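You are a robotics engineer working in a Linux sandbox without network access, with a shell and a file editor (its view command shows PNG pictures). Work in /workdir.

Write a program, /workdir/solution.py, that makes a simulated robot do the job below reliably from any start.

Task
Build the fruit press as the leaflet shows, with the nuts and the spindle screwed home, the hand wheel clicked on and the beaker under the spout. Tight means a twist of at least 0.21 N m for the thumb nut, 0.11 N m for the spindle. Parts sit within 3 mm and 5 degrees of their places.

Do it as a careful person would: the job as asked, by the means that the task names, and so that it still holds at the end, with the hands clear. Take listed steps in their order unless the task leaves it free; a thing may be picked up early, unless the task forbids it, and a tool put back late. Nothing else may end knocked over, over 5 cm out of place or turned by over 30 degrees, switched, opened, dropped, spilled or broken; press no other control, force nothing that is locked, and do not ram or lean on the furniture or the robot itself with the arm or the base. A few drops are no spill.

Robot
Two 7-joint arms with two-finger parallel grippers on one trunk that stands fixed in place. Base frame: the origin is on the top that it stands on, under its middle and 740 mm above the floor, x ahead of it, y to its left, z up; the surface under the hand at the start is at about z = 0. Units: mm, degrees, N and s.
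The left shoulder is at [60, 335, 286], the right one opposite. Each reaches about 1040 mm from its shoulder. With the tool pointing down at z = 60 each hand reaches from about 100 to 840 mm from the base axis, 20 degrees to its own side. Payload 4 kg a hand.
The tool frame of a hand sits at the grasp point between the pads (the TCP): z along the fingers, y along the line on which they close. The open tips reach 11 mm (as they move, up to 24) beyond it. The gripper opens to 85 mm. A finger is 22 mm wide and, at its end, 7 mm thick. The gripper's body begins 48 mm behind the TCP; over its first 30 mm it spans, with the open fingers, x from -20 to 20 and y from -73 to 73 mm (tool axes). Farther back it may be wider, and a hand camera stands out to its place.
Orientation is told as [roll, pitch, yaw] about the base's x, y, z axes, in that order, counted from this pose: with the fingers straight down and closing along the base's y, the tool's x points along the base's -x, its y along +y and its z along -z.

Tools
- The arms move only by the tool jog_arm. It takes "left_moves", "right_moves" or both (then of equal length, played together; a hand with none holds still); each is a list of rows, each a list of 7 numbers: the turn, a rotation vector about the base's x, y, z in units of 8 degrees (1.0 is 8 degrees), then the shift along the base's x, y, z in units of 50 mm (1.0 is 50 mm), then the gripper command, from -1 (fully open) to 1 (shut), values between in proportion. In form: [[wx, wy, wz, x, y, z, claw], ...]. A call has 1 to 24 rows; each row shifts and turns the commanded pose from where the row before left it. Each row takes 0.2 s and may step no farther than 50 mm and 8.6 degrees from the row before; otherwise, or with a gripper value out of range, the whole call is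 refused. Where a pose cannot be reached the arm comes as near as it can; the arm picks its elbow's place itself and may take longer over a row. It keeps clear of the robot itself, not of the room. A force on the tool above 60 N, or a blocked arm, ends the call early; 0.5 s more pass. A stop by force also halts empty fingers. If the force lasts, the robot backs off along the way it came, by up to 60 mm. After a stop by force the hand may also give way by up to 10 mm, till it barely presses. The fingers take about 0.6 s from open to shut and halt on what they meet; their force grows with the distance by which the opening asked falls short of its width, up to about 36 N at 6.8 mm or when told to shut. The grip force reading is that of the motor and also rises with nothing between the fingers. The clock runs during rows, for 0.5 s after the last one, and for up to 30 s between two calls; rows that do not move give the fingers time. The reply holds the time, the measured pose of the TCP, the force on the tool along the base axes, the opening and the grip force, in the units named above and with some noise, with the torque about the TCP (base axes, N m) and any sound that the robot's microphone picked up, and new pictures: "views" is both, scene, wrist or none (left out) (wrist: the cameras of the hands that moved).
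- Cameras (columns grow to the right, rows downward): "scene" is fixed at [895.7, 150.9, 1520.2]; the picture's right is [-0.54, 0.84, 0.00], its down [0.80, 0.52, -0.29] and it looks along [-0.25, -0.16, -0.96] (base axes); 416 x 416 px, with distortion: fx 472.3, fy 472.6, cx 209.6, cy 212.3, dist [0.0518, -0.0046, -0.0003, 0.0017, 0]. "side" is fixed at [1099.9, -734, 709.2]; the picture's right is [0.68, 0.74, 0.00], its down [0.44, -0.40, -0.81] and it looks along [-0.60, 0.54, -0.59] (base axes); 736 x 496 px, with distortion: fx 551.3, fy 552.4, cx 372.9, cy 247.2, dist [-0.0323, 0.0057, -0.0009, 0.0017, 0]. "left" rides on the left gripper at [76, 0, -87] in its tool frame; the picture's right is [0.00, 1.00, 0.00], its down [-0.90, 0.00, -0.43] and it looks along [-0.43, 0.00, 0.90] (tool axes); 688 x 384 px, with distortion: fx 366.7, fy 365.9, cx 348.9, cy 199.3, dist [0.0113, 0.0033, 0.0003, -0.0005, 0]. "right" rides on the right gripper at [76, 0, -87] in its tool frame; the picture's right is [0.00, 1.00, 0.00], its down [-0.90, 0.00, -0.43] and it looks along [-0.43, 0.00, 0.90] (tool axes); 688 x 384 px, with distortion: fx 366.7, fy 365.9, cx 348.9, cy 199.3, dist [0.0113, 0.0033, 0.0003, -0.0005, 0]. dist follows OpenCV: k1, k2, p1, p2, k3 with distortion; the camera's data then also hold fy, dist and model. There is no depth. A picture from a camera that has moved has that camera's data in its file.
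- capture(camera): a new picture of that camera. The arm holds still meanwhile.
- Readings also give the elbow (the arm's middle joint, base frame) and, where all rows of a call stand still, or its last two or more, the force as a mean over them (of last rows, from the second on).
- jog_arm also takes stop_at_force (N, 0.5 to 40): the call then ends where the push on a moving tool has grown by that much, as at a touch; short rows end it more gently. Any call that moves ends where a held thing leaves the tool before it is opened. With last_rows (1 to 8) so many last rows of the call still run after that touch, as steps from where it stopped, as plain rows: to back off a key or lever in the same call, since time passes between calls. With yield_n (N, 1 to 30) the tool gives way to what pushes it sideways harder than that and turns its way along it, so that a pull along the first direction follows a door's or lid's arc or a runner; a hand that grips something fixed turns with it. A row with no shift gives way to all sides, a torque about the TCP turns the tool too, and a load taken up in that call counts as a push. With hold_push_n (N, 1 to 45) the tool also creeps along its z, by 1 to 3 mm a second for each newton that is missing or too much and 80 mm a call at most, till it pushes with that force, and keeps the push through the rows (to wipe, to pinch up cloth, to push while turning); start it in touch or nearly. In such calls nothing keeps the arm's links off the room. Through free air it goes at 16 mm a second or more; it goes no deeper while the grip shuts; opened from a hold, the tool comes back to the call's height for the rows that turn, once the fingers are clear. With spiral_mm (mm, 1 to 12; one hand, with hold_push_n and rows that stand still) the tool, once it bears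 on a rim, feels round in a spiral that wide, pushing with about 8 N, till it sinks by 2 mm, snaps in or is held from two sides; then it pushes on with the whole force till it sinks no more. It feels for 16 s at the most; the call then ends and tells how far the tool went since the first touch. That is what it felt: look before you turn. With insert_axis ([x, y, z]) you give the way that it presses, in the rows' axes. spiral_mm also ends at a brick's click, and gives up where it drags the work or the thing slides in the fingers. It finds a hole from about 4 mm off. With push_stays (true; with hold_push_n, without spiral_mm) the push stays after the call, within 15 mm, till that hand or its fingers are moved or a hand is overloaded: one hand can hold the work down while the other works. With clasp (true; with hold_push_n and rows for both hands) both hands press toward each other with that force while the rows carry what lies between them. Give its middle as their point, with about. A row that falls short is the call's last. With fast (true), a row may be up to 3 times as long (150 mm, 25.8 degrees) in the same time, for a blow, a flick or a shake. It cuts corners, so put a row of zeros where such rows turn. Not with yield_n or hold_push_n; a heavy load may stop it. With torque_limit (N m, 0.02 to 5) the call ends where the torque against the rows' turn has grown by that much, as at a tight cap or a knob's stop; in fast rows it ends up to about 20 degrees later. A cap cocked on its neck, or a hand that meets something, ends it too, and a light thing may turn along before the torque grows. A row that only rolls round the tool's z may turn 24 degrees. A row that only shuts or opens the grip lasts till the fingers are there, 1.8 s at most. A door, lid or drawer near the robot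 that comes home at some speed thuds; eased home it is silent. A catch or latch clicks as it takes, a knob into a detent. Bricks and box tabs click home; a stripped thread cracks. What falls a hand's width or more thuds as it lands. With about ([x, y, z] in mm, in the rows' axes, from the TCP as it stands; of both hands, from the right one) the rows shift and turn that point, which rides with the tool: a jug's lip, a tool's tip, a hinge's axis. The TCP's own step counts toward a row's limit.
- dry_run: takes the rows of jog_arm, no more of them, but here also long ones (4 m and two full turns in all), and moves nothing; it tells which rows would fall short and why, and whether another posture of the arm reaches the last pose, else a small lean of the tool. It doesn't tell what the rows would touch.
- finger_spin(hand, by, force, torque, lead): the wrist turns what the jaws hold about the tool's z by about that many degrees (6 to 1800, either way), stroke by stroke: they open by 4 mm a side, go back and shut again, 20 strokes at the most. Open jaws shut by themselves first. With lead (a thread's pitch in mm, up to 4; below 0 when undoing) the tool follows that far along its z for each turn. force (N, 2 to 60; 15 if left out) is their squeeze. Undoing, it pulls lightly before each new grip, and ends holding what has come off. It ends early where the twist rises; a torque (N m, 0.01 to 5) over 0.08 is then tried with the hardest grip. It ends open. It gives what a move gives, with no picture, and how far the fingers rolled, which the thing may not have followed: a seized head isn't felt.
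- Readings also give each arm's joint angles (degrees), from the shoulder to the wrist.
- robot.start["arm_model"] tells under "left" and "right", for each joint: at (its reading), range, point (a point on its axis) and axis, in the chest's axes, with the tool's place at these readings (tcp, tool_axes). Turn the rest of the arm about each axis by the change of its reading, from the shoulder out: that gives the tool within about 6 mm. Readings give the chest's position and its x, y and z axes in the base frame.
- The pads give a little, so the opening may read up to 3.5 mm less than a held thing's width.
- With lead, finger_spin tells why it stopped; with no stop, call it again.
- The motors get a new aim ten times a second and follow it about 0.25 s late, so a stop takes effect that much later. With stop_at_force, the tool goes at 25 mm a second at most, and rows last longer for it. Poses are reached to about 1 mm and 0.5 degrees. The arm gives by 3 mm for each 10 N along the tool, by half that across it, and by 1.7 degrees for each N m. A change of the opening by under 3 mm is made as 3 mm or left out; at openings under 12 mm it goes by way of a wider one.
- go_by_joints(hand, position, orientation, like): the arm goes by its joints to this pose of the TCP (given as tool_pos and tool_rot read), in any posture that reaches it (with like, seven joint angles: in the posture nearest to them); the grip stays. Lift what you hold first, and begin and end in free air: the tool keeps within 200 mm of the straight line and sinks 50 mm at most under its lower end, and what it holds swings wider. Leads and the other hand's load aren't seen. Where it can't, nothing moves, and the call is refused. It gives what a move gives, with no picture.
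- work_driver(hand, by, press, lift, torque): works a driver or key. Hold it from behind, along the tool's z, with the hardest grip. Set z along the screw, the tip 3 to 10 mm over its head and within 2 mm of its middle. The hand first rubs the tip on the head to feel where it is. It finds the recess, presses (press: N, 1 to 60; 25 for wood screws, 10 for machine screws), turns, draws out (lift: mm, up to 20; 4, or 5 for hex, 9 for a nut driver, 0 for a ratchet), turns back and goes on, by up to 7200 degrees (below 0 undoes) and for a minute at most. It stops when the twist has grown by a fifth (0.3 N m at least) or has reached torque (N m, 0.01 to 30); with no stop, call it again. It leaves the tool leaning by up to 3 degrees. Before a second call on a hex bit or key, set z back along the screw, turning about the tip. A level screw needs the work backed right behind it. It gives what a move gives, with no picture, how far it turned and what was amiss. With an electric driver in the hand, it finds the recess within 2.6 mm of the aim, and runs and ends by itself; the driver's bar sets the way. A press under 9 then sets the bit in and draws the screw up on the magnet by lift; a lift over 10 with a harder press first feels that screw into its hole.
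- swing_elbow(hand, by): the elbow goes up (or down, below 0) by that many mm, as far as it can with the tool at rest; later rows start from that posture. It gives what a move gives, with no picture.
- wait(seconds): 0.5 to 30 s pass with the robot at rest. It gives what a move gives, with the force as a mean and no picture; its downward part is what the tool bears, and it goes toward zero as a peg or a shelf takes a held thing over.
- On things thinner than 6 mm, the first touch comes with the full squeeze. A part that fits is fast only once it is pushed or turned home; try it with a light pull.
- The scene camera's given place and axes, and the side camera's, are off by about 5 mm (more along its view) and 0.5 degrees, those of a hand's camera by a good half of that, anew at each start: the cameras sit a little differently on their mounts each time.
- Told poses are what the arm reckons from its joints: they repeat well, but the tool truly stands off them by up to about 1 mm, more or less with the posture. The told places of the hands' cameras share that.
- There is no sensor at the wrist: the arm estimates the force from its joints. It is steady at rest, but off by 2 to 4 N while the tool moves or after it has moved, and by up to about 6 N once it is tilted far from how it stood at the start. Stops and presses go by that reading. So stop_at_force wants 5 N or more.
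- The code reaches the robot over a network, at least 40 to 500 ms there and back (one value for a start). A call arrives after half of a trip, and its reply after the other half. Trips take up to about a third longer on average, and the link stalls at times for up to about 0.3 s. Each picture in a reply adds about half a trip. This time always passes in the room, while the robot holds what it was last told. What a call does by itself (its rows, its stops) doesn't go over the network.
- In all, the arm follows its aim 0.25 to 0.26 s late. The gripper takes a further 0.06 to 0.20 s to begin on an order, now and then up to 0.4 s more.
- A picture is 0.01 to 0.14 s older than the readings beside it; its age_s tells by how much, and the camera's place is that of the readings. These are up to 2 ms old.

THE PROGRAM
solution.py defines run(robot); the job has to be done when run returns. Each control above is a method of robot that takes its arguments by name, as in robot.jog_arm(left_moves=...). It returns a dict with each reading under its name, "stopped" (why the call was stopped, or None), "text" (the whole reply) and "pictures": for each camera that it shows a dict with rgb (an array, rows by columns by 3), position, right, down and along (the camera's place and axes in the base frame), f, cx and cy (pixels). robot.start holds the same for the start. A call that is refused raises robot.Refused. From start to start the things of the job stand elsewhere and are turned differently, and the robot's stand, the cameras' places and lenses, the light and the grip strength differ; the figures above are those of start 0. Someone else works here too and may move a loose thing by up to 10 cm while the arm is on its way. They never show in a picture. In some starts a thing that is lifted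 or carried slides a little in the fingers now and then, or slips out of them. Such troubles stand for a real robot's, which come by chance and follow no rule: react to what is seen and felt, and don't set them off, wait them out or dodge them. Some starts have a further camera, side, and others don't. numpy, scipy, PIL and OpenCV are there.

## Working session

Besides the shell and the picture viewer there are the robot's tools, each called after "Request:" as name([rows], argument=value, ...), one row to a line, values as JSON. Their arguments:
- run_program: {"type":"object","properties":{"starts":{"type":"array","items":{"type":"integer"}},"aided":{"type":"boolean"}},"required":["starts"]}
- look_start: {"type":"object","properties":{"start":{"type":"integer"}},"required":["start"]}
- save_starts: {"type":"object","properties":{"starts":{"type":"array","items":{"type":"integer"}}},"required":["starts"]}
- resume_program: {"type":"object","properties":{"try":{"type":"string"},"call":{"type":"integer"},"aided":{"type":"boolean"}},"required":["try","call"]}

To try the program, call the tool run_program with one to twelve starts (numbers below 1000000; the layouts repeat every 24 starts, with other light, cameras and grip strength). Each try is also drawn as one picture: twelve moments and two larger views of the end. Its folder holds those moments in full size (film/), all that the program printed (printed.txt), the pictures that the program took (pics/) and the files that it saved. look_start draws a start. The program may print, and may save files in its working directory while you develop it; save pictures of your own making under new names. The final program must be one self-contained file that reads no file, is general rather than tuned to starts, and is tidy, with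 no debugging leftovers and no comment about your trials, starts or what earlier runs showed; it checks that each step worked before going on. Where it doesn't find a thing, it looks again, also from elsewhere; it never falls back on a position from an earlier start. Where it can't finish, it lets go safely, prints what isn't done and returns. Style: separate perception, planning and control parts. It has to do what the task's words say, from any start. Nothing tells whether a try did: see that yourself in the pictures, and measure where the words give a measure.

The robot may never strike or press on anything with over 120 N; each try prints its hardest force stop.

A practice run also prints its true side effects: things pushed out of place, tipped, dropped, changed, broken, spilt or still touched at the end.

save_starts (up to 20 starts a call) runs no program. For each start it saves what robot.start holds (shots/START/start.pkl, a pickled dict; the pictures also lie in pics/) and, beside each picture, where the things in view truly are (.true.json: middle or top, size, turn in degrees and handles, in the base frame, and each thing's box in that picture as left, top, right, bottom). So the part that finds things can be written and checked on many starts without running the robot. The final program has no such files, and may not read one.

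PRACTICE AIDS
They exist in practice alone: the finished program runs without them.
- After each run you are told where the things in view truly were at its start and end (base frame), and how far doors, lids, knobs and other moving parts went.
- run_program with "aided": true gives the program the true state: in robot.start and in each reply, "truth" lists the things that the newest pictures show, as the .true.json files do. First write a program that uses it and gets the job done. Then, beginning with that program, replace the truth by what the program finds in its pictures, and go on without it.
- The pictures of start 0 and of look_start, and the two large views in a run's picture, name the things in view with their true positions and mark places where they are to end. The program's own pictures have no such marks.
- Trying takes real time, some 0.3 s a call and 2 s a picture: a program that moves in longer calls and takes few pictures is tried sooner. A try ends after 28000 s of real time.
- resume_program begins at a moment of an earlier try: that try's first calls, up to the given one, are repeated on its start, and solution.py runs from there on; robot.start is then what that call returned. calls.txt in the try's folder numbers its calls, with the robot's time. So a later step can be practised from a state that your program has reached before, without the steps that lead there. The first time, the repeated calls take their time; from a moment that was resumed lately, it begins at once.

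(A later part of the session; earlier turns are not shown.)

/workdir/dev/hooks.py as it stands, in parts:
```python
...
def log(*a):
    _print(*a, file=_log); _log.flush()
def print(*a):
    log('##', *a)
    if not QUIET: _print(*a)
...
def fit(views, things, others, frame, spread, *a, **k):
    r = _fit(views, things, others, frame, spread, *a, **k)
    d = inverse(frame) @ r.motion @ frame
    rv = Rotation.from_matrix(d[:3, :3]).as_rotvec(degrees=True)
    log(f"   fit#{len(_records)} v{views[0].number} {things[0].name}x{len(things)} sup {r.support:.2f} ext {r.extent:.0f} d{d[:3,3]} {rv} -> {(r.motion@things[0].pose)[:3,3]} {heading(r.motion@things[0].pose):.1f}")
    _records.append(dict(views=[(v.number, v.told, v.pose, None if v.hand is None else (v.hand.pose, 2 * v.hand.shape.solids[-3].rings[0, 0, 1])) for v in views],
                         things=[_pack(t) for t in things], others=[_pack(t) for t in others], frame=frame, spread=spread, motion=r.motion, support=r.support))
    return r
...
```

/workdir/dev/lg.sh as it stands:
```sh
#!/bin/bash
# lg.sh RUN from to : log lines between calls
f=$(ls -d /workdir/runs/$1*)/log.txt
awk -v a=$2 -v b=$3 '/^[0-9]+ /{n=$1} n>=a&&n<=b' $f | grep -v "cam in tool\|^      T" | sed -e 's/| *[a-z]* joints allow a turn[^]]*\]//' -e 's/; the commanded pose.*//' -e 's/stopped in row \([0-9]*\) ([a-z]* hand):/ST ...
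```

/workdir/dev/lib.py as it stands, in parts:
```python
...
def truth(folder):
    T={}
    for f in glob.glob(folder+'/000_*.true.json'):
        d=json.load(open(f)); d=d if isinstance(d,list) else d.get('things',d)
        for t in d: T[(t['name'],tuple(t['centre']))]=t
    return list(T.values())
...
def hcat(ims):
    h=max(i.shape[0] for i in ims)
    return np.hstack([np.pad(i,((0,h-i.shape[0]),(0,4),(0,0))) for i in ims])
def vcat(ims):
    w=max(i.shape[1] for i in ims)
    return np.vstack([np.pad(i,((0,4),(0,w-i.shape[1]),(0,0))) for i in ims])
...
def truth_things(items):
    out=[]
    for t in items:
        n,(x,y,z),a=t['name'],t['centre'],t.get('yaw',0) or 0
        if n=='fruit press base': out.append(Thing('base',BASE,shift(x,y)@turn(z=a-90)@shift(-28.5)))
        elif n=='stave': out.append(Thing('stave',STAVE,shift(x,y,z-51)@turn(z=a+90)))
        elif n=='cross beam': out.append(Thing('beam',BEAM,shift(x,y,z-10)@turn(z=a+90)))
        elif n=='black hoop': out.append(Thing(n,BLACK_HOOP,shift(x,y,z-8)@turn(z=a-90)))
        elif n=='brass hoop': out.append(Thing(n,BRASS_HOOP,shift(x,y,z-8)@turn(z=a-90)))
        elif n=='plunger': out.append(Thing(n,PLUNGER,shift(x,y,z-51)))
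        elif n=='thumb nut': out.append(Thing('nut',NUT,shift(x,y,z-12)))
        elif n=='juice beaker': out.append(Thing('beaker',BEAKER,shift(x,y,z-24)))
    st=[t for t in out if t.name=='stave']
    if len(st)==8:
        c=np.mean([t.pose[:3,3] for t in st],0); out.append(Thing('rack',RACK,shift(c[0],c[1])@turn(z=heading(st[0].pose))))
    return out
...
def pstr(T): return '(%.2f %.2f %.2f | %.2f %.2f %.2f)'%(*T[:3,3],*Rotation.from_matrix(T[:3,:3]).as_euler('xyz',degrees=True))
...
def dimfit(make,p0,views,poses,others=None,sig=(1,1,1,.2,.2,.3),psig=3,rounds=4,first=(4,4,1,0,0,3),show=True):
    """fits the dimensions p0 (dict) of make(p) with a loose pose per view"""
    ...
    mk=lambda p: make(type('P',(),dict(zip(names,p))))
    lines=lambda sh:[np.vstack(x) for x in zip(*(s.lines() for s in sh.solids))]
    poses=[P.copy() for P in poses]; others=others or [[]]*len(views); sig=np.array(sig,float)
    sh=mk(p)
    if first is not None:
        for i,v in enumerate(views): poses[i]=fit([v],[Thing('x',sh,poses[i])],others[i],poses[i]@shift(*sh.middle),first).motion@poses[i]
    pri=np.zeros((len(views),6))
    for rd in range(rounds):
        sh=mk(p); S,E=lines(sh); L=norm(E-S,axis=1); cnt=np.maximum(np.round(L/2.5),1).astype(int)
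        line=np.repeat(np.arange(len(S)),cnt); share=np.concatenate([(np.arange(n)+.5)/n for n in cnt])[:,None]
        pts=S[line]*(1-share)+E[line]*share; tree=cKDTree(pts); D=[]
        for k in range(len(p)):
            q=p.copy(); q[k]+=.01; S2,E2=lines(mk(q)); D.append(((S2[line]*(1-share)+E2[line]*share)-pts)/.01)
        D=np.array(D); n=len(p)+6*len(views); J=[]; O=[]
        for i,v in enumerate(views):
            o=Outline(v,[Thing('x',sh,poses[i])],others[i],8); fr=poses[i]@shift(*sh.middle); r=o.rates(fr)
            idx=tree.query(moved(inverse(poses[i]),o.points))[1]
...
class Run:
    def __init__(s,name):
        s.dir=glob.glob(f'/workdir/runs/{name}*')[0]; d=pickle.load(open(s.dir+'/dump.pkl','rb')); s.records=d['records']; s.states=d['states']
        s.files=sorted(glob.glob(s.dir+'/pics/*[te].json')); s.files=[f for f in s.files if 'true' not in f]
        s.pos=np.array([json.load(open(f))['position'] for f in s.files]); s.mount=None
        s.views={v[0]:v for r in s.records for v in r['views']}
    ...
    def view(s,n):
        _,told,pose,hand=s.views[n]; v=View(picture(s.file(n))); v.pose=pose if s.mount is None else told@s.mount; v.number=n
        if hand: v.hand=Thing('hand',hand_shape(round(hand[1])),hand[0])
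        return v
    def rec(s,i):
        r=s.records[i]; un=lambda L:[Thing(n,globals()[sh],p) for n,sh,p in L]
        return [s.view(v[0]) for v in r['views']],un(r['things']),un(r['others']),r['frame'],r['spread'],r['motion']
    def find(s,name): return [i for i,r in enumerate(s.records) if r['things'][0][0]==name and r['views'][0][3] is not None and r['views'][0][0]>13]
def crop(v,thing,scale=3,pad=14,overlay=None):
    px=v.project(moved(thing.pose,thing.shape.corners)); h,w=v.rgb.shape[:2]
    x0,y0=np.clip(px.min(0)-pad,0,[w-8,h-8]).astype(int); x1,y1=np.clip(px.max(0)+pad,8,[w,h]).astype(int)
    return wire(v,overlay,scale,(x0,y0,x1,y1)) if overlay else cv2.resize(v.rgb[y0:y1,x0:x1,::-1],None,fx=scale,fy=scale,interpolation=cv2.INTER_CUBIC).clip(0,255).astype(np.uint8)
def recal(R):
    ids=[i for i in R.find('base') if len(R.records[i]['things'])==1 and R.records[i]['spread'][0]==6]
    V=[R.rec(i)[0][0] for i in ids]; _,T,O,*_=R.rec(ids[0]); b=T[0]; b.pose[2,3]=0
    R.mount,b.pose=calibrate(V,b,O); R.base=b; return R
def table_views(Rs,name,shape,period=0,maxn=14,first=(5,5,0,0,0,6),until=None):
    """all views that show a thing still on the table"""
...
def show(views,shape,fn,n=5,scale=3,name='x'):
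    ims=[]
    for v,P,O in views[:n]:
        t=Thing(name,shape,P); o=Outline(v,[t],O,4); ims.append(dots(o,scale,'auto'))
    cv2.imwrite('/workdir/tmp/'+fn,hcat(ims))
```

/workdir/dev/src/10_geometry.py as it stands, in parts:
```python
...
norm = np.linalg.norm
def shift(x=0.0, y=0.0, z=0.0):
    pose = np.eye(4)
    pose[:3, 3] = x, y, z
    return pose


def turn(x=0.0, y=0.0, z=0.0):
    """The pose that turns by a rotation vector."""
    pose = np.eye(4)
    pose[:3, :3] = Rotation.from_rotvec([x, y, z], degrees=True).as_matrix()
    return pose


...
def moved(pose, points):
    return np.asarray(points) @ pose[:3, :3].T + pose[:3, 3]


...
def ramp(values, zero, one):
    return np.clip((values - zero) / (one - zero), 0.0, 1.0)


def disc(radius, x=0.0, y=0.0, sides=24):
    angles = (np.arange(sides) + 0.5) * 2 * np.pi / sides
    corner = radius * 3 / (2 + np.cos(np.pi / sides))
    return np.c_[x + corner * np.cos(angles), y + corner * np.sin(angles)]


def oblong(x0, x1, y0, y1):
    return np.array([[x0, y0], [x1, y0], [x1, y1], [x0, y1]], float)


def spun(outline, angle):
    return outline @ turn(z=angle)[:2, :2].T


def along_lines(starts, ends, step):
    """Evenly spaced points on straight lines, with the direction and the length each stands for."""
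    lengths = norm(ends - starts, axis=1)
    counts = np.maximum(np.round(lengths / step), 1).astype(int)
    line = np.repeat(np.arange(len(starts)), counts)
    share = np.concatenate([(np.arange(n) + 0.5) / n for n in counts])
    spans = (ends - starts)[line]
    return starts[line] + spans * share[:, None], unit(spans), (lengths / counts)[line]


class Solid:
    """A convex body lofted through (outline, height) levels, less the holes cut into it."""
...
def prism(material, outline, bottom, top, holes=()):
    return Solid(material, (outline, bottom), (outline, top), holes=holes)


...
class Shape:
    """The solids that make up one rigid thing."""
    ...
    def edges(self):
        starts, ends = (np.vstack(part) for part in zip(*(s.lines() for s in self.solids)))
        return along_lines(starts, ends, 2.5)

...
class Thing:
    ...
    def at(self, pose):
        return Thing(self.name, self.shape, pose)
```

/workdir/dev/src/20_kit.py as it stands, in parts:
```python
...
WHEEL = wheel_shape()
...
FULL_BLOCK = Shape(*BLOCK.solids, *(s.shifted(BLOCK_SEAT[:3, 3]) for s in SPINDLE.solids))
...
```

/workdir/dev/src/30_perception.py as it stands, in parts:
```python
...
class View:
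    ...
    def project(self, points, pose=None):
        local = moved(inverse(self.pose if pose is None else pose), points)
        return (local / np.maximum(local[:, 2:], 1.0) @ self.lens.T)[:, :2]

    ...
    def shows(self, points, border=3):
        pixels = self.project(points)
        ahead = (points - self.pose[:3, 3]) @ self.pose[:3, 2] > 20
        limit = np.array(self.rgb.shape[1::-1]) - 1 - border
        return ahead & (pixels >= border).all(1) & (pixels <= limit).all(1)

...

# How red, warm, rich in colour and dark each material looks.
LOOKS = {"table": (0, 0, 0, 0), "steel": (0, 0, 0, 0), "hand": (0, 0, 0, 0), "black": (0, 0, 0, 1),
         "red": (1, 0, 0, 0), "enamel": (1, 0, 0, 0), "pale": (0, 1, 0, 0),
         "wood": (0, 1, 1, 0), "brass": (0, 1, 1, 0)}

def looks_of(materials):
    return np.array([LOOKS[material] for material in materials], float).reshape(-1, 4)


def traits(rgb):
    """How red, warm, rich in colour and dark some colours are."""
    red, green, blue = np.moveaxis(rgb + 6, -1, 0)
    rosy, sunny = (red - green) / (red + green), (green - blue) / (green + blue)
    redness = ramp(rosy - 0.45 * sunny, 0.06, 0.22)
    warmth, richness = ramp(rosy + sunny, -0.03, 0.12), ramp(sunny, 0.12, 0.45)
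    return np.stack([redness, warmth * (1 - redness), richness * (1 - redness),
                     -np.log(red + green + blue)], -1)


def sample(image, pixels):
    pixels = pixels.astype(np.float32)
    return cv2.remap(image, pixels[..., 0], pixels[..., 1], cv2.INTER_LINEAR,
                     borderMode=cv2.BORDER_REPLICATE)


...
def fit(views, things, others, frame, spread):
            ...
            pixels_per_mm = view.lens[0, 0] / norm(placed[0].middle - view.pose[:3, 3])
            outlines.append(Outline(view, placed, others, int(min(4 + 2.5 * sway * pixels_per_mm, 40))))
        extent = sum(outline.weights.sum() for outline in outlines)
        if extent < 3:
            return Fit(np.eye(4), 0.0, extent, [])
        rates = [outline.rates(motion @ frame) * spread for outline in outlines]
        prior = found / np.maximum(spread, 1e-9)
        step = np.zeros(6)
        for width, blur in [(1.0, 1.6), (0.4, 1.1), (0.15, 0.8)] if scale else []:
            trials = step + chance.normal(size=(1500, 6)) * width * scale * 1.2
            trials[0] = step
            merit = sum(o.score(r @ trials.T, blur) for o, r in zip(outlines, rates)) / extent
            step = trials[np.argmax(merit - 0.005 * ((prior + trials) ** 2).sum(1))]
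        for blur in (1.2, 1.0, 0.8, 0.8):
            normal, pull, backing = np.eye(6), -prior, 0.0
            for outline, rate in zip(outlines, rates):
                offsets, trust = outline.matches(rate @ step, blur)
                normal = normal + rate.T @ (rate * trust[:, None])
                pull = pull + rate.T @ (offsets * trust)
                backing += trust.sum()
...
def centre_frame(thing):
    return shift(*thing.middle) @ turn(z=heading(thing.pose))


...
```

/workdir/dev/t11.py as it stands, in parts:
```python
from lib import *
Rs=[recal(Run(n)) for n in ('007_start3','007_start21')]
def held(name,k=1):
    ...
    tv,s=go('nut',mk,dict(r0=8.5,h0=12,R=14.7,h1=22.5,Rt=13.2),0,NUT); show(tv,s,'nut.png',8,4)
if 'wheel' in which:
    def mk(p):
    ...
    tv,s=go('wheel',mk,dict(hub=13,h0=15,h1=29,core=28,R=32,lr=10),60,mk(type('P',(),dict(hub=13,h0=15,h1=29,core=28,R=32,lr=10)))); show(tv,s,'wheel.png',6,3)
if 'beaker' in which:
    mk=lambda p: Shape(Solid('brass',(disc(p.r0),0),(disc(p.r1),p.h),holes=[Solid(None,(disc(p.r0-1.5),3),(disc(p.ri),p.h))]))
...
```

View /workdir/tmp/a.png

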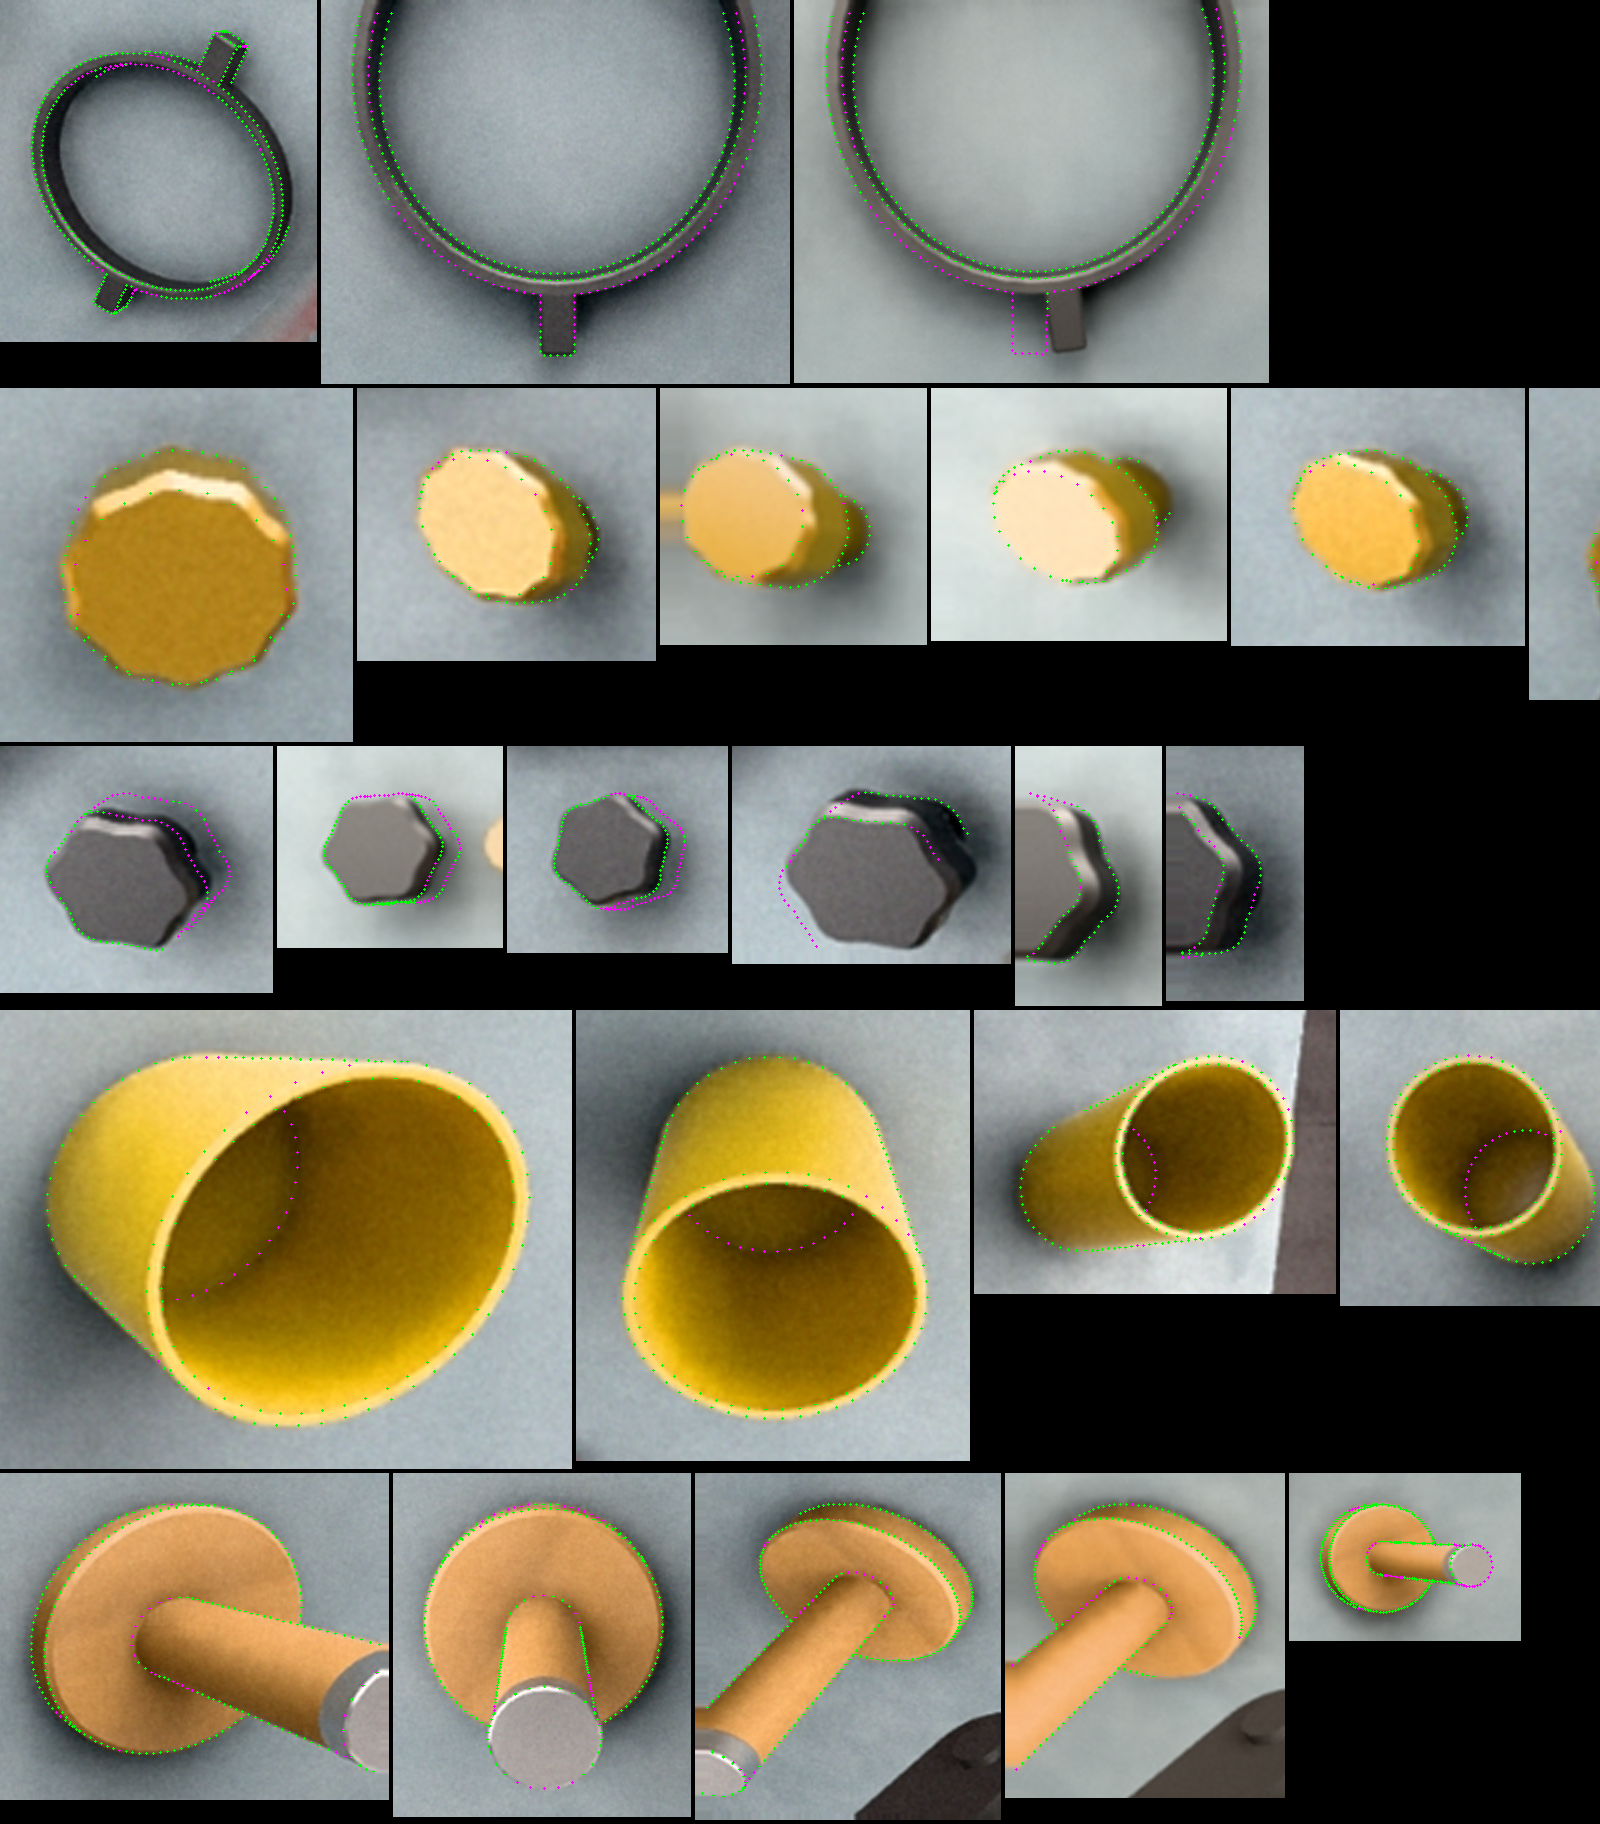

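```bash
cd /workdir/dev; cat > t12.py <<'EOF'
from lib import *
for n in ('007_start21','007_start3'):
    R=recal(Run(n)); V,T,O,fr,sp,mo=R.rec(R.find('black hoop')[0]); v=V[0]
    t=[t for t in truth_things(truth(R.dir+'/pics')) if t.name=='black hoop'][0]
    for x in (-68,-78):
        px=v.project(moved(t.pose,[[x,y,15] for y in np.arange(-14,15,2)])); print(sample(v.rgb,px[None])[0].round().astype(int).T)
    print([(a,round(fit([v],[t.at(t.pose@turn(z=a))],O,centre_frame(t),(2,2,0,0,0,1)).support,3)) for a in range(-12,13,3)])
R=recal(Run('007_start3'))
ims=[]
for i in R.find('wheel'):
    V,T,O,fr,sp,mo=R.rec(i); print(V[0].number,pstr(mo@T[0].pose))
for n in (478,486,491,470,453):
    if n in R.views:
        v=R.view(n); ims.append(crop(v,Thing('w',WHEEL,R.base.pose@shift(z=260)),2,40))
for f in ('11_1351s',):
    print(cv2.imread(R.dir+'/film/'+f+'.png').shape)
cv2.imwrite('/workdir/tmp/a.png',hcat(ims))
EOF
python3 t12.py; /workdir/dev/lg.sh 007_start3 330 356; /workdir/dev/lg.sh 007_start3 437 491
```

```text
330 t571 l jog15  p[746.6,536.1,258.4] r[-5.7,-17.6,88.2] F[-0.5,-0.8,-0.2] w66.3 j7=100 
331 t572 l jog4  p[746.4,536.2,177.5] r[-0.1,-16.1,87.2] F[1.8,0.3,0.4] w66.3 j7=100 
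332 t573 l jog1 {views: wrist} p[746.4,536.3,177.9] r[-0.1,-16.1,87.2] F[2.0,0.4,-0.1] w66.3 j7=100 
   fit#111 v332 beamx1 sup 0.92 ext 178 d[-1.3 -0.1 -1.7] [ 0.   0.  -0.1] -> [748.2 540.9  -1.7] 177.0
333 t575 l jog5  p[748.5,536.4,52.0] r[-0.1,-16.2,87.2] F[2.4,0.7,-1.2] w46.5 j7=94 
334 t576 l jog1  p[747.5,536.8,52.2] r[-0.1,-16.1,87.2] F[2.2,0.3,-1.7] w46.5 j7=94 
335 t576 l jog1  p[747.8,536.0,52.7] r[0.1,-15.6,86.6] F[1.2,0.8,-0.8] w46.5 j7=95 
336 t577 l jog1  p[747.8,536.3,51.4] r[0.4,-16.3,87.1] F[-0.7,-0.6,-0.7] w46.5 j7=94 
337 t579 l jog7 {stop_at_force: 9} p[748.0,536.2,26.5] r[-0.1,-16.1,87.2] F[0.9,0.3,0.1] w46.5 j7=93 
338 t580 l jog1  p[747.8,536.2,26.6] r[-0.1,-16.1,86.7] F[1.0,0.5,0.1] w46.5 j7=93 
339 t581 l jog1  p[748.1,536.3,25.7] r[0.0,-15.6,87.1] F[1.6,0.4,-0.5] w46.5 j7=94 
340 t582 l jog1  p[747.8,536.6,26.6] r[-0.1,-16.1,87.2] F[2.2,0.9,-2.5] w46.5 j7=93 
341 t583 l jog1  p[747.8,536.8,26.5] r[-0.1,-16.1,87.2] F[2.8,0.9,-2.1] w31.9 j7=93 
## grip beam 31.9
342 t584 l jog4  p[747.8,537.0,56.7] r[-0.1,-16.1,87.2] F[1.8,0.0,-4.1] w31.9 j7=94 
343 t587 l jog8  p[748.2,537.0,305.3] r[-10.1,-19.2,88.8] F[-0.5,0.0,-5.3] w31.9 j7=100 
344 t590 l jog10  p[555.7,236.1,306.1] r[-0.2,-16.1,91.0] F[2.2,1.3,-3.4] w31.9 j7=62 
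345 t591 l jog1 {views: wrist} p[556.0,236.5,306.0] r[-0.1,-16.1,91.1] F[2.3,1.3,-3.6] w31.9 j7=62 
   fit#112 v345 beamx1 sup 0.89 ext 130 d[-1.   0.1  1.8] [ 0.  -0.6  0.2] -> [555.9 242.3 276.3] -179.2
   fit#113 v345 basex12 sup 0.58 ext 335 d[ 0.2 -0.5 -0.5] [ 0.   0.  -0.3] -> [556.7 241.1  -2.9] 0.9
346 t593 l jog1  p[556.9,235.7,301.7] r[0.1,-15.6,91.0] F[0.4,-1.0,-2.8] w31.9 j7=62 
347 t594 l jog4  p[556.9,236.2,276.1] r[0.1,-15.6,91.5] F[3.1,-0.1,-2.9] w31.9 j7=60 
348 t595 l jog1  p[556.3,235.2,275.8] r[-0.3,-15.3,91.1] F[2.9,-0.6,-3.4] w31.9 j7=60 
349 t596 l jog1  p[557.8,236.0,275.7] r[-0.3,-15.3,91.1] F[2.5,-0.8,-3.9] w31.9 j7=60 
350 t597 l jog1  p[556.2,235.5,275.6] r[0.2,-15.5,91.5] F[2.2,-0.1,-4.2] w31.9 j7=60 
351 t601 l jog18 {stop_at_force: 7} p[556.3,236.2,242.0] r[-0.2,-15.8,91.2] F[2.2,0.6,-0.5] w31.9 j7=58 STOP18 force
## placed beam True 0.2
352 t603 l jog1  p[556.2,235.7,242.1] r[-0.6,-15.6,91.3] F[0.9,0.0,0.8] w45.6 j7=58 
353 t604 l jog3  p[556.3,235.5,272.2] r[-0.6,-15.6,91.3] F[0.6,-0.4,-0.8] w45.6 j7=60 
354 t606 l jog5  p[556.3,235.5,390.2] r[-0.4,-15.6,91.2] F[2.2,-0.9,0.1] w45.6 j7=67 
355 t606 l jog1 {views: wrist} p[556.1,235.5,389.8] r[-0.4,-15.7,91.2] F[2.1,-0.4,0.6] w45.6 j7=66 
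   fit#114 v355 beamx1 sup 0.88 ext 190 d[0.5 0.2 0. ] [ 0.2 -0.2  0.5] -> [556.2 240.9 212.1] -178.6
==== step 12 nut at call 355
## PLAN nut left 0.0 30 0.0
356 t611 l jog18  p[674.8,430.6,390.2] r[0.9,7.9,-165.1] F[1.1,-0.2,1.9] w61.7 j7=-5 
437 t1262 l jog20  p[649.1,563.7,330.4] r[0.4,5.7,-157.7] F[0.5,-0.2,-0.3] w85.2 j7=-1 
438 t1263 l jog3  p[657.4,597.5,330.9] r[1.4,5.6,-142.6] F[3.1,0.5,1.7] w85.2 j7=-13 
439 t1265 l jog8  p[657.3,596.5,98.2] r[0.0,0.2,-142.8] F[3.1,0.9,-1.0] w85.2 j7=-14 
440 t1266 l jog1 {views: wrist} p[657.2,596.4,97.9] r[0.0,0.2,-142.8] F[3.0,1.4,-1.3] w85.2 j7=-14 
   fit#128 v440 wheelx1 sup 0.36 ext 115 d[ 1.2  0.4 -0.8] [0.  0.  0.1] -> [658.3 598.1  -0.8] 37.5
441 t1268 l jog4  p[658.2,598.8,53.4] r[0.0,0.2,-142.8] F[2.8,-0.3,0.9] w69.1 j7=-14 
442 t1269 l jog1  p[658.7,597.1,53.0] r[-0.1,-0.1,-142.2] F[1.8,0.3,-0.9] w69.1 j7=-14 
443 t1270 l jog1  p[657.9,598.4,54.8] r[-0.1,-0.1,-142.7] F[2.4,0.7,-1.7] w69.1 j7=-14 
444 t1271 l jog1  p[657.9,598.3,53.2] r[-0.1,-0.1,-142.7] F[2.9,1.1,-1.0] w69.1 j7=-14 
445 t1273 l jog7 {stop_at_force: 9} p[659.1,598.2,26.2] r[0.2,-0.1,-142.4] F[2.5,0.4,-0.1] w69.1 j7=-14 
446 t1274 l jog1  p[657.9,598.8,27.8] r[0.2,0.0,-142.4] F[2.1,0.2,0.7] w69.1 j7=-14 
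447 t1274 l jog1  p[658.5,597.1,27.8] r[0.2,-0.1,-142.4] F[1.7,0.4,0.8] w69.1 j7=-14 
448 t1275 l jog1  p[658.5,598.5,27.0] r[-0.3,0.2,-142.8] F[1.3,-0.1,0.1] w69.1 j7=-14 
449 t1277 l jog1  p[658.7,598.7,28.3] r[-0.2,0.3,-142.7] F[0.8,-0.9,2.2] w57.4 j7=-14 
## grip wheel 57.4
450 t1278 l jog4  p[658.7,598.8,57.9] r[-0.2,0.4,-142.7] F[1.3,1.3,-1.9] w57.4 j7=-14 
451 t1282 l jog9  p[658.3,598.2,346.9] r[1.5,8.0,-142.5] F[0.0,-0.3,-1.0] w57.4 j7=-13 
452 t1285 l jog12  p[557.5,241.3,348.5] r[0.1,0.4,150.5] F[1.7,1.0,-0.6] w57.4 j7=13 
453 t1286 l jog1 {views: wrist} p[557.5,241.7,348.1] r[0.1,0.4,150.6] F[1.7,0.9,-0.5] w57.4 j7=13 
   fit#129 v453 wheelx1 sup 0.39 ext 94 d[-0.2  0.6  0.8] [ 0.1  3.  -0.1] -> [557.5 241.  318.3] -29.2
   fit#130 v453 basex16 sup 0.63 ext 1148 d[-0.2 -0.1  0.1] [0.  0.  0.1] -> [556.6 241.3  -2.2] 0.9
454 t1290 l jog4  p[557.7,240.5,343.9] r[-0.6,-2.8,150.6] F[2.8,1.5,-0.3] w57.4 j7=12 
455 t1291 l jog4  p[558.0,241.4,307.3] r[-0.1,-2.7,150.6] F[2.4,-0.3,-0.1] w57.4 j7=12 
456 t1292 l jog1  p[557.9,241.3,307.8] r[-0.1,-2.7,150.6] F[2.4,-0.3,0.0] w57.4 j7=12 
457 t1295 l jog11 {stop_at_force: 25} p[557.5,240.8,291.4] r[0.0,-2.4,150.5] F[-1.0,0.1,9.1] w57.4 j7=12 
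## placed wheel False 2.8
458 t1296 l jog1  p[557.4,240.8,291.5] r[0.1,-2.4,150.6] F[1.7,1.4,3.0] w68.8 j7=12 
459 t1297 l jog3  p[557.8,241.0,317.4] r[0.1,-2.8,150.6] F[2.4,0.9,-0.4] w68.8 j7=13 
460 t1299 l jog4  p[558.2,241.3,356.6] r[0.1,-2.8,150.5] F[1.2,-0.1,-0.2] w68.8 j7=13 
461 t1300 l jog1 {views: wrist} p[558.2,241.5,356.5] r[0.1,-2.9,150.6] F[1.2,-0.2,-0.1] w68.8 j7=13 
   fit#131 v461 wheelx1 sup 0.65 ext 116 d[ 0.5 -0.3 -1.7] [ 0.2 -0.3  0. ] -> [557.  240.8 257.1] -29.1
==== step 16 beaker at call 461
## PLAN beaker left 5.11 45.5 0.8666666666666667
462 t1307 l jog20  p[734.7,361.3,357.6] r[14.2,-12.1,-91.5] F[0.6,0.5,0.5] w77.5 j7=-82 
463 t1310 l jog8  p[734.4,361.5,117.2] r[0.0,-13.2,-90.0] F[1.3,1.0,2.2] w77.5 j7=-78 
464 t1310 l jog1 {views: wrist} p[734.2,361.5,117.1] r[0.0,-13.2,-90.0] F[1.4,0.8,1.9] w77.5 j7=-78 
   fit#132 v464 beakerx1 sup 0.84 ext 139 d[ 0.5 -2.3 -0.5] [0. 0. 0.] -> [737.1 355.4  -0.5] 90.0
465 t1312 l jog4  p[736.7,361.5,74.7] r[0.0,-12.8,-90.1] F[3.2,1.9,0.5] w57.7 j7=-77 
466 t1313 l jog1  p[737.8,362.4,75.9] r[-0.2,-13.1,-90.0] F[3.2,1.3,1.1] w57.7 j7=-77 
467 t1314 l jog1  p[736.7,361.5,76.0] r[-0.1,-13.2,-90.0] F[4.5,1.0,2.0] w57.7 j7=-77 
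468 t1314 l jog1  p[737.3,361.7,75.6] r[0.1,-12.7,-90.1] F[3.6,0.8,3.0] w57.7 j7=-77 
469 t1317 l jog8 {stop_at_force: 9} p[737.4,362.3,46.9] r[-0.2,-13.2,-89.5] F[2.3,0.3,1.8] w57.7 j7=-76 
470 t1318 l jog1  p[737.2,361.2,47.0] r[0.1,-12.8,-90.1] F[3.9,0.8,1.4] w57.7 j7=-76 
471 t1318 l jog1  p[737.2,361.2,47.0] r[0.1,-12.8,-90.1] F[4.0,0.7,1.4] w57.7 j7=-76 
472 t1319 l jog1  p[736.5,362.6,47.1] r[0.2,-13.4,-90.1] F[3.8,-0.3,0.8] w57.7 j7=-75 
473 t1321 l jog1  p[736.6,362.6,47.2] r[0.2,-13.4,-90.1] F[3.6,-0.4,0.9] w44.3 j7=-75 
## grip beaker 44.3
474 t1322 l jog4  p[736.8,362.8,77.5] r[0.2,-13.3,-90.1] F[2.0,0.3,1.2] w44.3 j7=-76 
475 t1324 l jog4  p[737.5,362.6,155.7] r[0.2,-13.3,-90.1] F[3.1,0.0,0.6] w44.3 j7=-79 
476 t1328 l jog16  p[693.3,243.4,154.5] r[0.7,-9.5,-179.0] F[3.4,1.0,-1.0] w44.3 j7=-9 
477 t1330 l jog4  p[695.3,243.1,81.3] r[0.1,-13.0,-179.3] F[2.1,-0.1,-0.5] w44.3 j7=-8 
478 t1330 l jog1 {views: wrist} p[695.2,243.2,81.6] r[0.1,-13.0,-179.3] F[2.2,-0.1,-0.4] w44.3 j7=-8 
   fit#133 v478 beakerx1 sup 0.78 ext 116 d[-0.9  0.4  2.6] [ 0.1 -0.8  0. ] -> [686.3 242.7  31.6] 0.7
   fit#134 v478 basex17 sup 0.84 ext 186 d[-1.1  0.4  0.6] [0.  0.  0.2] -> [555.4 241.5  -1.6] 1.1
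479 t1332 l jog1  p[694.7,245.4,78.5] r[0.6,-12.9,-179.0] F[2.6,0.8,0.6] w44.3 j7=-8 
480 t1333 l jog4  p[695.3,244.4,61.9] r[0.2,-12.4,-179.0] F[2.1,1.4,1.1] w44.3 j7=-8 
481 t1335 l jog7 {stop_at_force: 8} p[670.8,244.2,62.9] r[0.2,-12.3,-179.0] F[4.3,1.0,0.2] w44.3 j7=-10 
482 t1336 l jog1  p[670.3,244.6,62.0] r[0.5,-13.1,-179.0] F[3.3,1.5,0.4] w44.3 j7=-10 
483 t1337 l jog1  p[671.5,243.7,62.5] r[0.2,-12.3,-179.0] F[2.8,0.6,0.9] w44.3 j7=-10 
484 t1338 l jog1  p[670.2,244.5,62.5] r[0.2,-12.4,-179.0] F[2.5,0.4,0.8] w44.3 j7=-10 
485 t1339 l jog4 {stop_at_force: 7} p[671.6,244.1,59.6] r[0.6,-12.8,-179.1] F[2.3,1.1,5.4] w44.3 j7=-10 
## placed beaker False 1.1
486 t1341 l jog1  p[671.3,244.1,59.6] r[0.7,-12.7,-179.1] F[3.1,0.7,0.5] w58.0 j7=-10 
487 t1343 l jog5  p[700.9,244.9,85.9] r[0.7,-12.8,-179.1] F[2.1,1.6,1.8] w58.0 j7=-9 
488 t1344 l jog4  p[701.6,244.9,126.8] r[1.1,-8.7,-179.1] F[1.3,1.7,0.7] w58.0 j7=-9 
489 t1345 l jog1 {views: wrist} p[701.5,244.8,126.7] r[1.1,-8.7,-179.1] F[1.5,1.5,0.4] w58.0 j7=-9 
   fit#135 v489 beakerx1 sup 0.74 ext 144 d[1.4 0.1 2.3] [0.1 1.5 0. ] -> [663.2 243.7  10.7] 1.1
490 t1348 l jog9  p[701.9,244.9,399.8] r[4.5,12.7,-178.6] F[2.9,1.5,-1.3] w58.0 j7=-9 
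491 t1351 l jog11  p[388.6,455.5,399.3] r[0.1,0.1,-179.9] F[3.0,0.7,0.8] w58.0 j7=21 Traceback (most recent call last):
  File "/workdir/dev/t12.py", line 4, in <module>
    t=[t for t in truth_things(truth(R.dir+'/pics')) if t.name=='black hoop'][0]
      ~~~~~~~~~~~~~~~~~~~~~~~~~~~~~~~~~~~~~~~~~~~~~~~~~~~~~~~~~~~~~~~~~~~~~~~^^^
IndexError: list index out of range
```

```bash
cd /workdir/dev; grep -n -i "sound\|click\|heard\|thud" /workdir/runs/007*/log.txt | cut -c1-200 | head; sed -i "s|truth(R.dir+'/pics')|truth(R.shots)|" lib.py t12.py; sed -i "s|s.mount=None$|s.mount=None; s.shots='/workdir/shots/%d/pics'%(int(s.dir.split('start')[-1])%24)|" lib.py; python3 t12.py
```

```text
[[79 66 52 41 63 79 80 81 81 70 57 60 73 79 86]
 [84 71 56 45 60 75 76 75 76 67 62 67 79 87 93]
 [82 69 54 43 57 71 71 72 71 62 61 67 79 86 92]]
[[122 116 104 100  67  76  77  77  76  69 100 106 119 125 130]
 [131 124 111 106  65  71  72  72  72  65 107 115 127 134 140]
 [129 122 110 106  63  68  68  68  67  61 105 115 129 134 140]]
[(-12, np.float64(0.592)), (-9, np.float64(0.595)), (-6, np.float64(0.588)), (-3, np.float64(0.593)), (0, np.float64(0.619)), (3, np.float64(0.598)), (6, np.float64(0.593)), (9, np.float64(0.589)), (12, np.float64(0.596))]
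[[50 28 17 14 58 65 70 68 72 56 43 47 62 70 74]
 [56 35 27 21 58 62 67 66 69 55 53 59 71 76 83]
 [61 39 30 23 59 62 69 66 69 56 54 63 75 81 87]]
[[107  96  83  80  63  65  64  64  66  53  99 102 109 113 115]
 [116 104  93  89  60  63  64  59  62  51 108 112 120 124 127]
 [119 109  97  91  61  66  64  61  62  55 112 115 123 126 130]]
[(-12, np.float64(0.585)), (-9, np.float64(0.597)), (-6, np.float64(0.59)), (-3, np.float64(0.6)), (0, np.float64(0.623)), (3, np.float64(0.601)), (6, np.float64(0.598)), (9, np.float64(0.597)), (12, np.float64(0.6))]
440 (658.32 598.09 -0.81 | 0.00 0.00 37.45)
453 (557.50 240.99 318.26 | -0.26 -3.12 -29.16)
461 (556.97 240.78 257.14 | 0.22 -0.29 -29.09)
(400, 640, 3)
```

```bash
cd /workdir/dev; python3 - <<'EOF'
import re
p='src/10_geometry.py'; s=open(p).read()
s=s.replace('''def along_lines(starts, ends, step):
    """Evenly spaced points on straight lines, with the direction and the length each stands for."""
    lengths = norm(ends - starts, axis=1)
    counts = np.maximum(np.round(lengths / step), 1).astype(int)
''','''def along_lines(starts, ends, step, short=0.0):
    """Evenly spaced points on straight lines, with the direction and the length each stands for.

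    A short line is taken for a piece of an arc and gets its middle only.
    """
    lengths = norm(ends - starts, axis=1)
    counts = np.where(lengths > max(short, step), np.round(lengths / step), 1).astype(int)
''').replace("return along_lines(starts, ends, 2.5)","return along_lines(starts, ends, 2.5, 8.6)")
open(p,'w').write(s)
p='src/30_perception.py'; s=open(p).read()
s=s.replace('''# How red, warm, rich in colour and dark each material looks.
LOOKS = {"table": (0, 0, 0, 0), "steel": (0, 0, 0, 0), "hand": (0, 0, 0, 0), "black": (0, 0, 0, 1),
         "red": (1, 0, 0, 0), "enamel": (1, 0, 0, 0), "pale": (0, 1, 0, 0),
         "wood": (0, 1, 1, 0), "brass": (0, 1, 1, 0)}''','''# How red, warm, rich in colour, dark and unlike the bluish table each material looks.
LOOKS = {"table": (0, 0, 0, 0, 0), "hand": (0, 0, 0, 0, 0), "steel": (0, 0, 0, 0, 0.6),
         "black": (0, 0, 0, 0.4, 0.6), "red": (1, 0, 0, 0, 0.6), "enamel": (1, 0, 0, 0, 0.6),
         "pale": (0, 1, 0, 0, 0.6), "wood": (0, 1, 1, 0, 0.6), "brass": (0, 1, 1, 0, 0.6)}''')
s=s.replace("reshape(-1, 4)","reshape(-1, 5)").replace('"""How red, warm, rich in colour and dark some colours are."""','"""The looks of some colours."""')
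s=s.replace("-np.log(red + green + blue)], -1)","-np.log(red + green + blue), ramp(rosy, -0.09, 0.07)], -1)")
s=s.replace('''        for width, blur in [(1.0, 1.6), (0.4, 1.1), (0.15, 0.8)] if scale else []:
            trials = step + chance.normal(size=(1500, 6)) * width * scale * 1.2
            trials[0] = step
''','''        for width, blur in [(1.0, 1.6), (0.4, 1.1), (0.15, 0.8)] if scale else []:
            scans = np.kron(np.eye(6)[spread > 0], np.linspace(-2.5, 2.5, 101)[:, None])
            trials = step + np.vstack([chance.normal(size=(1200, 6)) * width * 1.2, scans]) * scale
''')
open(p,'w').write(s)
p='lib.py'; s=open(p).read()
s=s.replace("cnt=np.maximum(np.round(L/2.5),1).astype(int)","cnt=np.where(L>8.6,np.round(L/2.5),1).astype(int)")
open(p,'w').write(s)
EOF
python3 t12.py | grep "(-12" | sed 's/np.float64//g'
python3 - <<'EOF'
import re
s=open('/workdir/dev/t11.py').read()
a=s.index("if 'wheel' in which"); b=s.index("if 'beaker' in which")
s=s[:a]+'''def free(name,ids,make,p0,sig,first,dz=1.7,sc=3):
    tv=[]
    for R,i in ids:
        V,T,O,fr,sp,mo=R.rec(i); tv.append((V[0],shift(z=dz)@mo@T[0].pose,[o.at(shift(z=dz)@o.pose) for o in O]))
    V,P,O=zip(*tv); sh,P=dimfit(make,p0,V,P,O,sig=sig,first=first); show(list(zip(V,P,O)),sh,name+'.png',6,sc)
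if 'wheel' in which:
    def mk(p):
        lob=[Solid('black',*[(spun(disc(p.lr-d,p.R-p.lr,0,16),60*k),z) for d,z in ((0,p.h0),(0,p.h1),(p.c,p.h))]) for k in range(6)]
        return Shape(prism('black',disc(p.hub),0,p.h0),Solid('black',(disc(p.core),p.h0),(disc(p.core),p.h1),(disc(p.core-p.c),p.h)),*lob)
    p0=dict(hub=11,h0=19,h1=27,h=30,c=2.5,core=28,R=32,lr=10)
    tv=table_views(Rs,'wheel',mk(type('P',(),p0)),60,10,first=(5,5,0,0,0,8)); R=Rs[0]
    V,T,O,fr,sp,mo=R.rec(128); tv.insert(0,(V[0],shift(z=.8)@mo@T[0].pose,O))
    V,P,O=zip(*tv); sh,P=dimfit(mk,p0,V,P,O,sig=(1,1,.3,.05,.05,1),first=(3,3,0,0,0,5),show=False); show(list(zip(V,P,O)),sh,'wheel.png',6,3)
if 'spindle' in which:
    def sp(p,z=0): return [prism('steel',disc(p.r0),z,z+p.h0),Solid('steel',(disc(p.R),z+p.h0),(disc(p.R),z+p.h1-1.2),(disc(p.R-1.2),z+p.h1)),Solid('steel',(disc(p.rp,sides=16),z+p.h1),(disc(p.rp,sides=16),z+p.h-1.5),(disc(p.rp-1.5,sides=16),z+p.h))]
    p0=dict(r0=8,h0=43,R=13.7,h1=69,rp=5,h=84)
    mk=lambda p: Shape(prism('pale',oblong(-p.w,p.w,-p.w,p.w),0,p.hb),*sp(p,4))
    tv=table_views(Rs,'block',FULL_BLOCK,90,10,first=(5,5,0,0,0,8)); tv=[(v,P,[o for o in O if o.name!='spindle']) for v,P,O in tv if v.number<415 ]
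    tv=[]
    for R in Rs:
      for n in R.views:
        i=[i for i,r in enumerate(R.records) if r['views'][0][0]==n][0]; V,T,O,fr,s_,mo=R.rec(i)
        b=[t for t in T+O if t.name=='block']; s2=[t for t in T+O if t.name=='spindle' and t.pose[2,3]<20]
        if b and s2 and V[0].hand and n>13:
            P=b[0].pose.copy(); P[2,3]=0; th=Thing('b',FULL_BLOCK,P); O=[o for o in T+O if o not in b+s2]
            if V[0].shows(moved(P,FULL_BLOCK.corners)).mean()>.6:
                f=fit(V,[th],O,centre_frame(th),(5,5,0,0,0,10)); tv.append((V[0],f.motion@P,O)); print(n,f.support,pstr(f.motion@P))
    tv.sort(key=lambda t:norm(t[0].pose[:3,3]-t[1][:3,3]))
    V,P,O=zip(*tv); sh,P=dimfit(mk,dict(p0,w=30,hb=47),V,P,O,sig=(1,1,.3,.05,.05,1),first=None,show=False); show(list(zip(V,P,O)),sh,'block.png',6,3)
    R=Rs[0]; free('spindle',[(R,i) for i in R.find('spindle')[1:]],lambda p:Shape(*sp(p)),p0,(1,1,2,.5,.5,.01),(2,2,2,1,1,0))
'''+s[b:]
open('/workdir/dev/t11.py','w').write(s)
EOF
python3 t11.py hoop wheel & python3 t11.py spindle; wait; cd /workdir/tmp; python3 -c "
import sys; sys.path.insert(0,'/workdir/dev')
from lib import *
cv2.imwrite('a.png',vcat([cv2.imread(f+'.png')[:,:1500] for f in ('wheel','block','spindle')]))"
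```

```text
[(-12, (0.527)), (-9, (0.525)), (-6, (0.53)), (-3, (0.617)), (0, (0.614)), (3, (0.611)), (6, (0.534)), (9, (0.543)), (12, (0.551))]
[(-12, (0.539)), (-9, (0.531)), (-6, (0.547)), (-3, (0.657)), (0, (0.657)), (3, (0.652)), (6, (0.55)), (9, (0.561)), (12, (0.564))]
15 0.7374189428176959 (532.15 598.44 0.00 | 0.00 0.00 72.53)
22 0.7973140437316584 (532.30 598.69 0.00 | 0.00 0.00 72.64)
249 0.6749111396436605 (532.54 598.76 -0.00 | 0.00 0.00 72.37)
259 0.7049551076389112 (532.51 598.08 0.00 | 0.00 0.00 72.23)
345 0.0 (531.69 597.30 0.00 | 0.00 0.00 72.65)
355 0.6158549483889125 (532.66 597.56 0.00 | 0.00 0.00 71.89)
394 0.6852095144170568 (531.97 598.57 0.00 | 0.00 0.00 72.52)
405 0.7180502697069785 (532.24 598.32 0.00 | 0.00 0.00 72.40)
408 0.700789124135558 (531.52 598.19 0.00 | 0.00 0.00 72.67)
15 0.6679864275307642 (446.86 633.97 0.00 | 0.00 0.00 30.89)
22 0.732786799999728 (446.48 635.64 0.00 | 0.00 0.00 30.84)
225 0.5804266618025469 (446.65 634.32 0.00 | 0.00 0.00 30.81)
239 0.5739665653716576 (446.04 634.11 0.00 | 0.00 0.00 31.05)
support 0.70 r0=8.00(3.00) h0=44.29(0.44) R=13.82(0.06) h1=69.66(0.20) rp=5.05(0.06) h=83.56(0.22) w=30.02(0.05) hb=47.32(0.21)
support 0.64 r0=8.11(0.14) h0=42.63(0.77) R=13.86(0.12) h1=69.14(0.86) rp=4.99(0.07) h=83.35(0.92)
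   (554.35 242.66 264.63 | -0.06 1.57 -14.11)
   (556.78 241.84 192.74 | 1.13 -0.39 -14.20)
black hoop 14 [445, 449, 485, 477, 539, 525, 438, 623, 506, 507, 254, 251, 630, 488]
support 0.80 R=61.37(0.06) r=56.71(0.05) h=14.51(0.15) L=81.71(0.12) w=5.68(0.08) l0=0.32(0.30) l1=14.23(0.23)
brass hoop 14 [305, 420, 435, 392, 436, 393, 467, 624, 344, 392, 429, 501, 330, 622]
support 0.85 R=58.13(0.05) r=54.17(0.04) h=15.93(0.14) L=78.66(0.10) w=5.48(0.06) l0=0.69(0.24) l1=14.88(0.16)
support 0.83 hub=12.15(0.38) h0=18.77(0.34) h1=26.71(0.32) h=28.42(1.08) c=1.40(1.12) core=25.34(0.13) R=28.72(0.10) lr=10.91(0.37)
```

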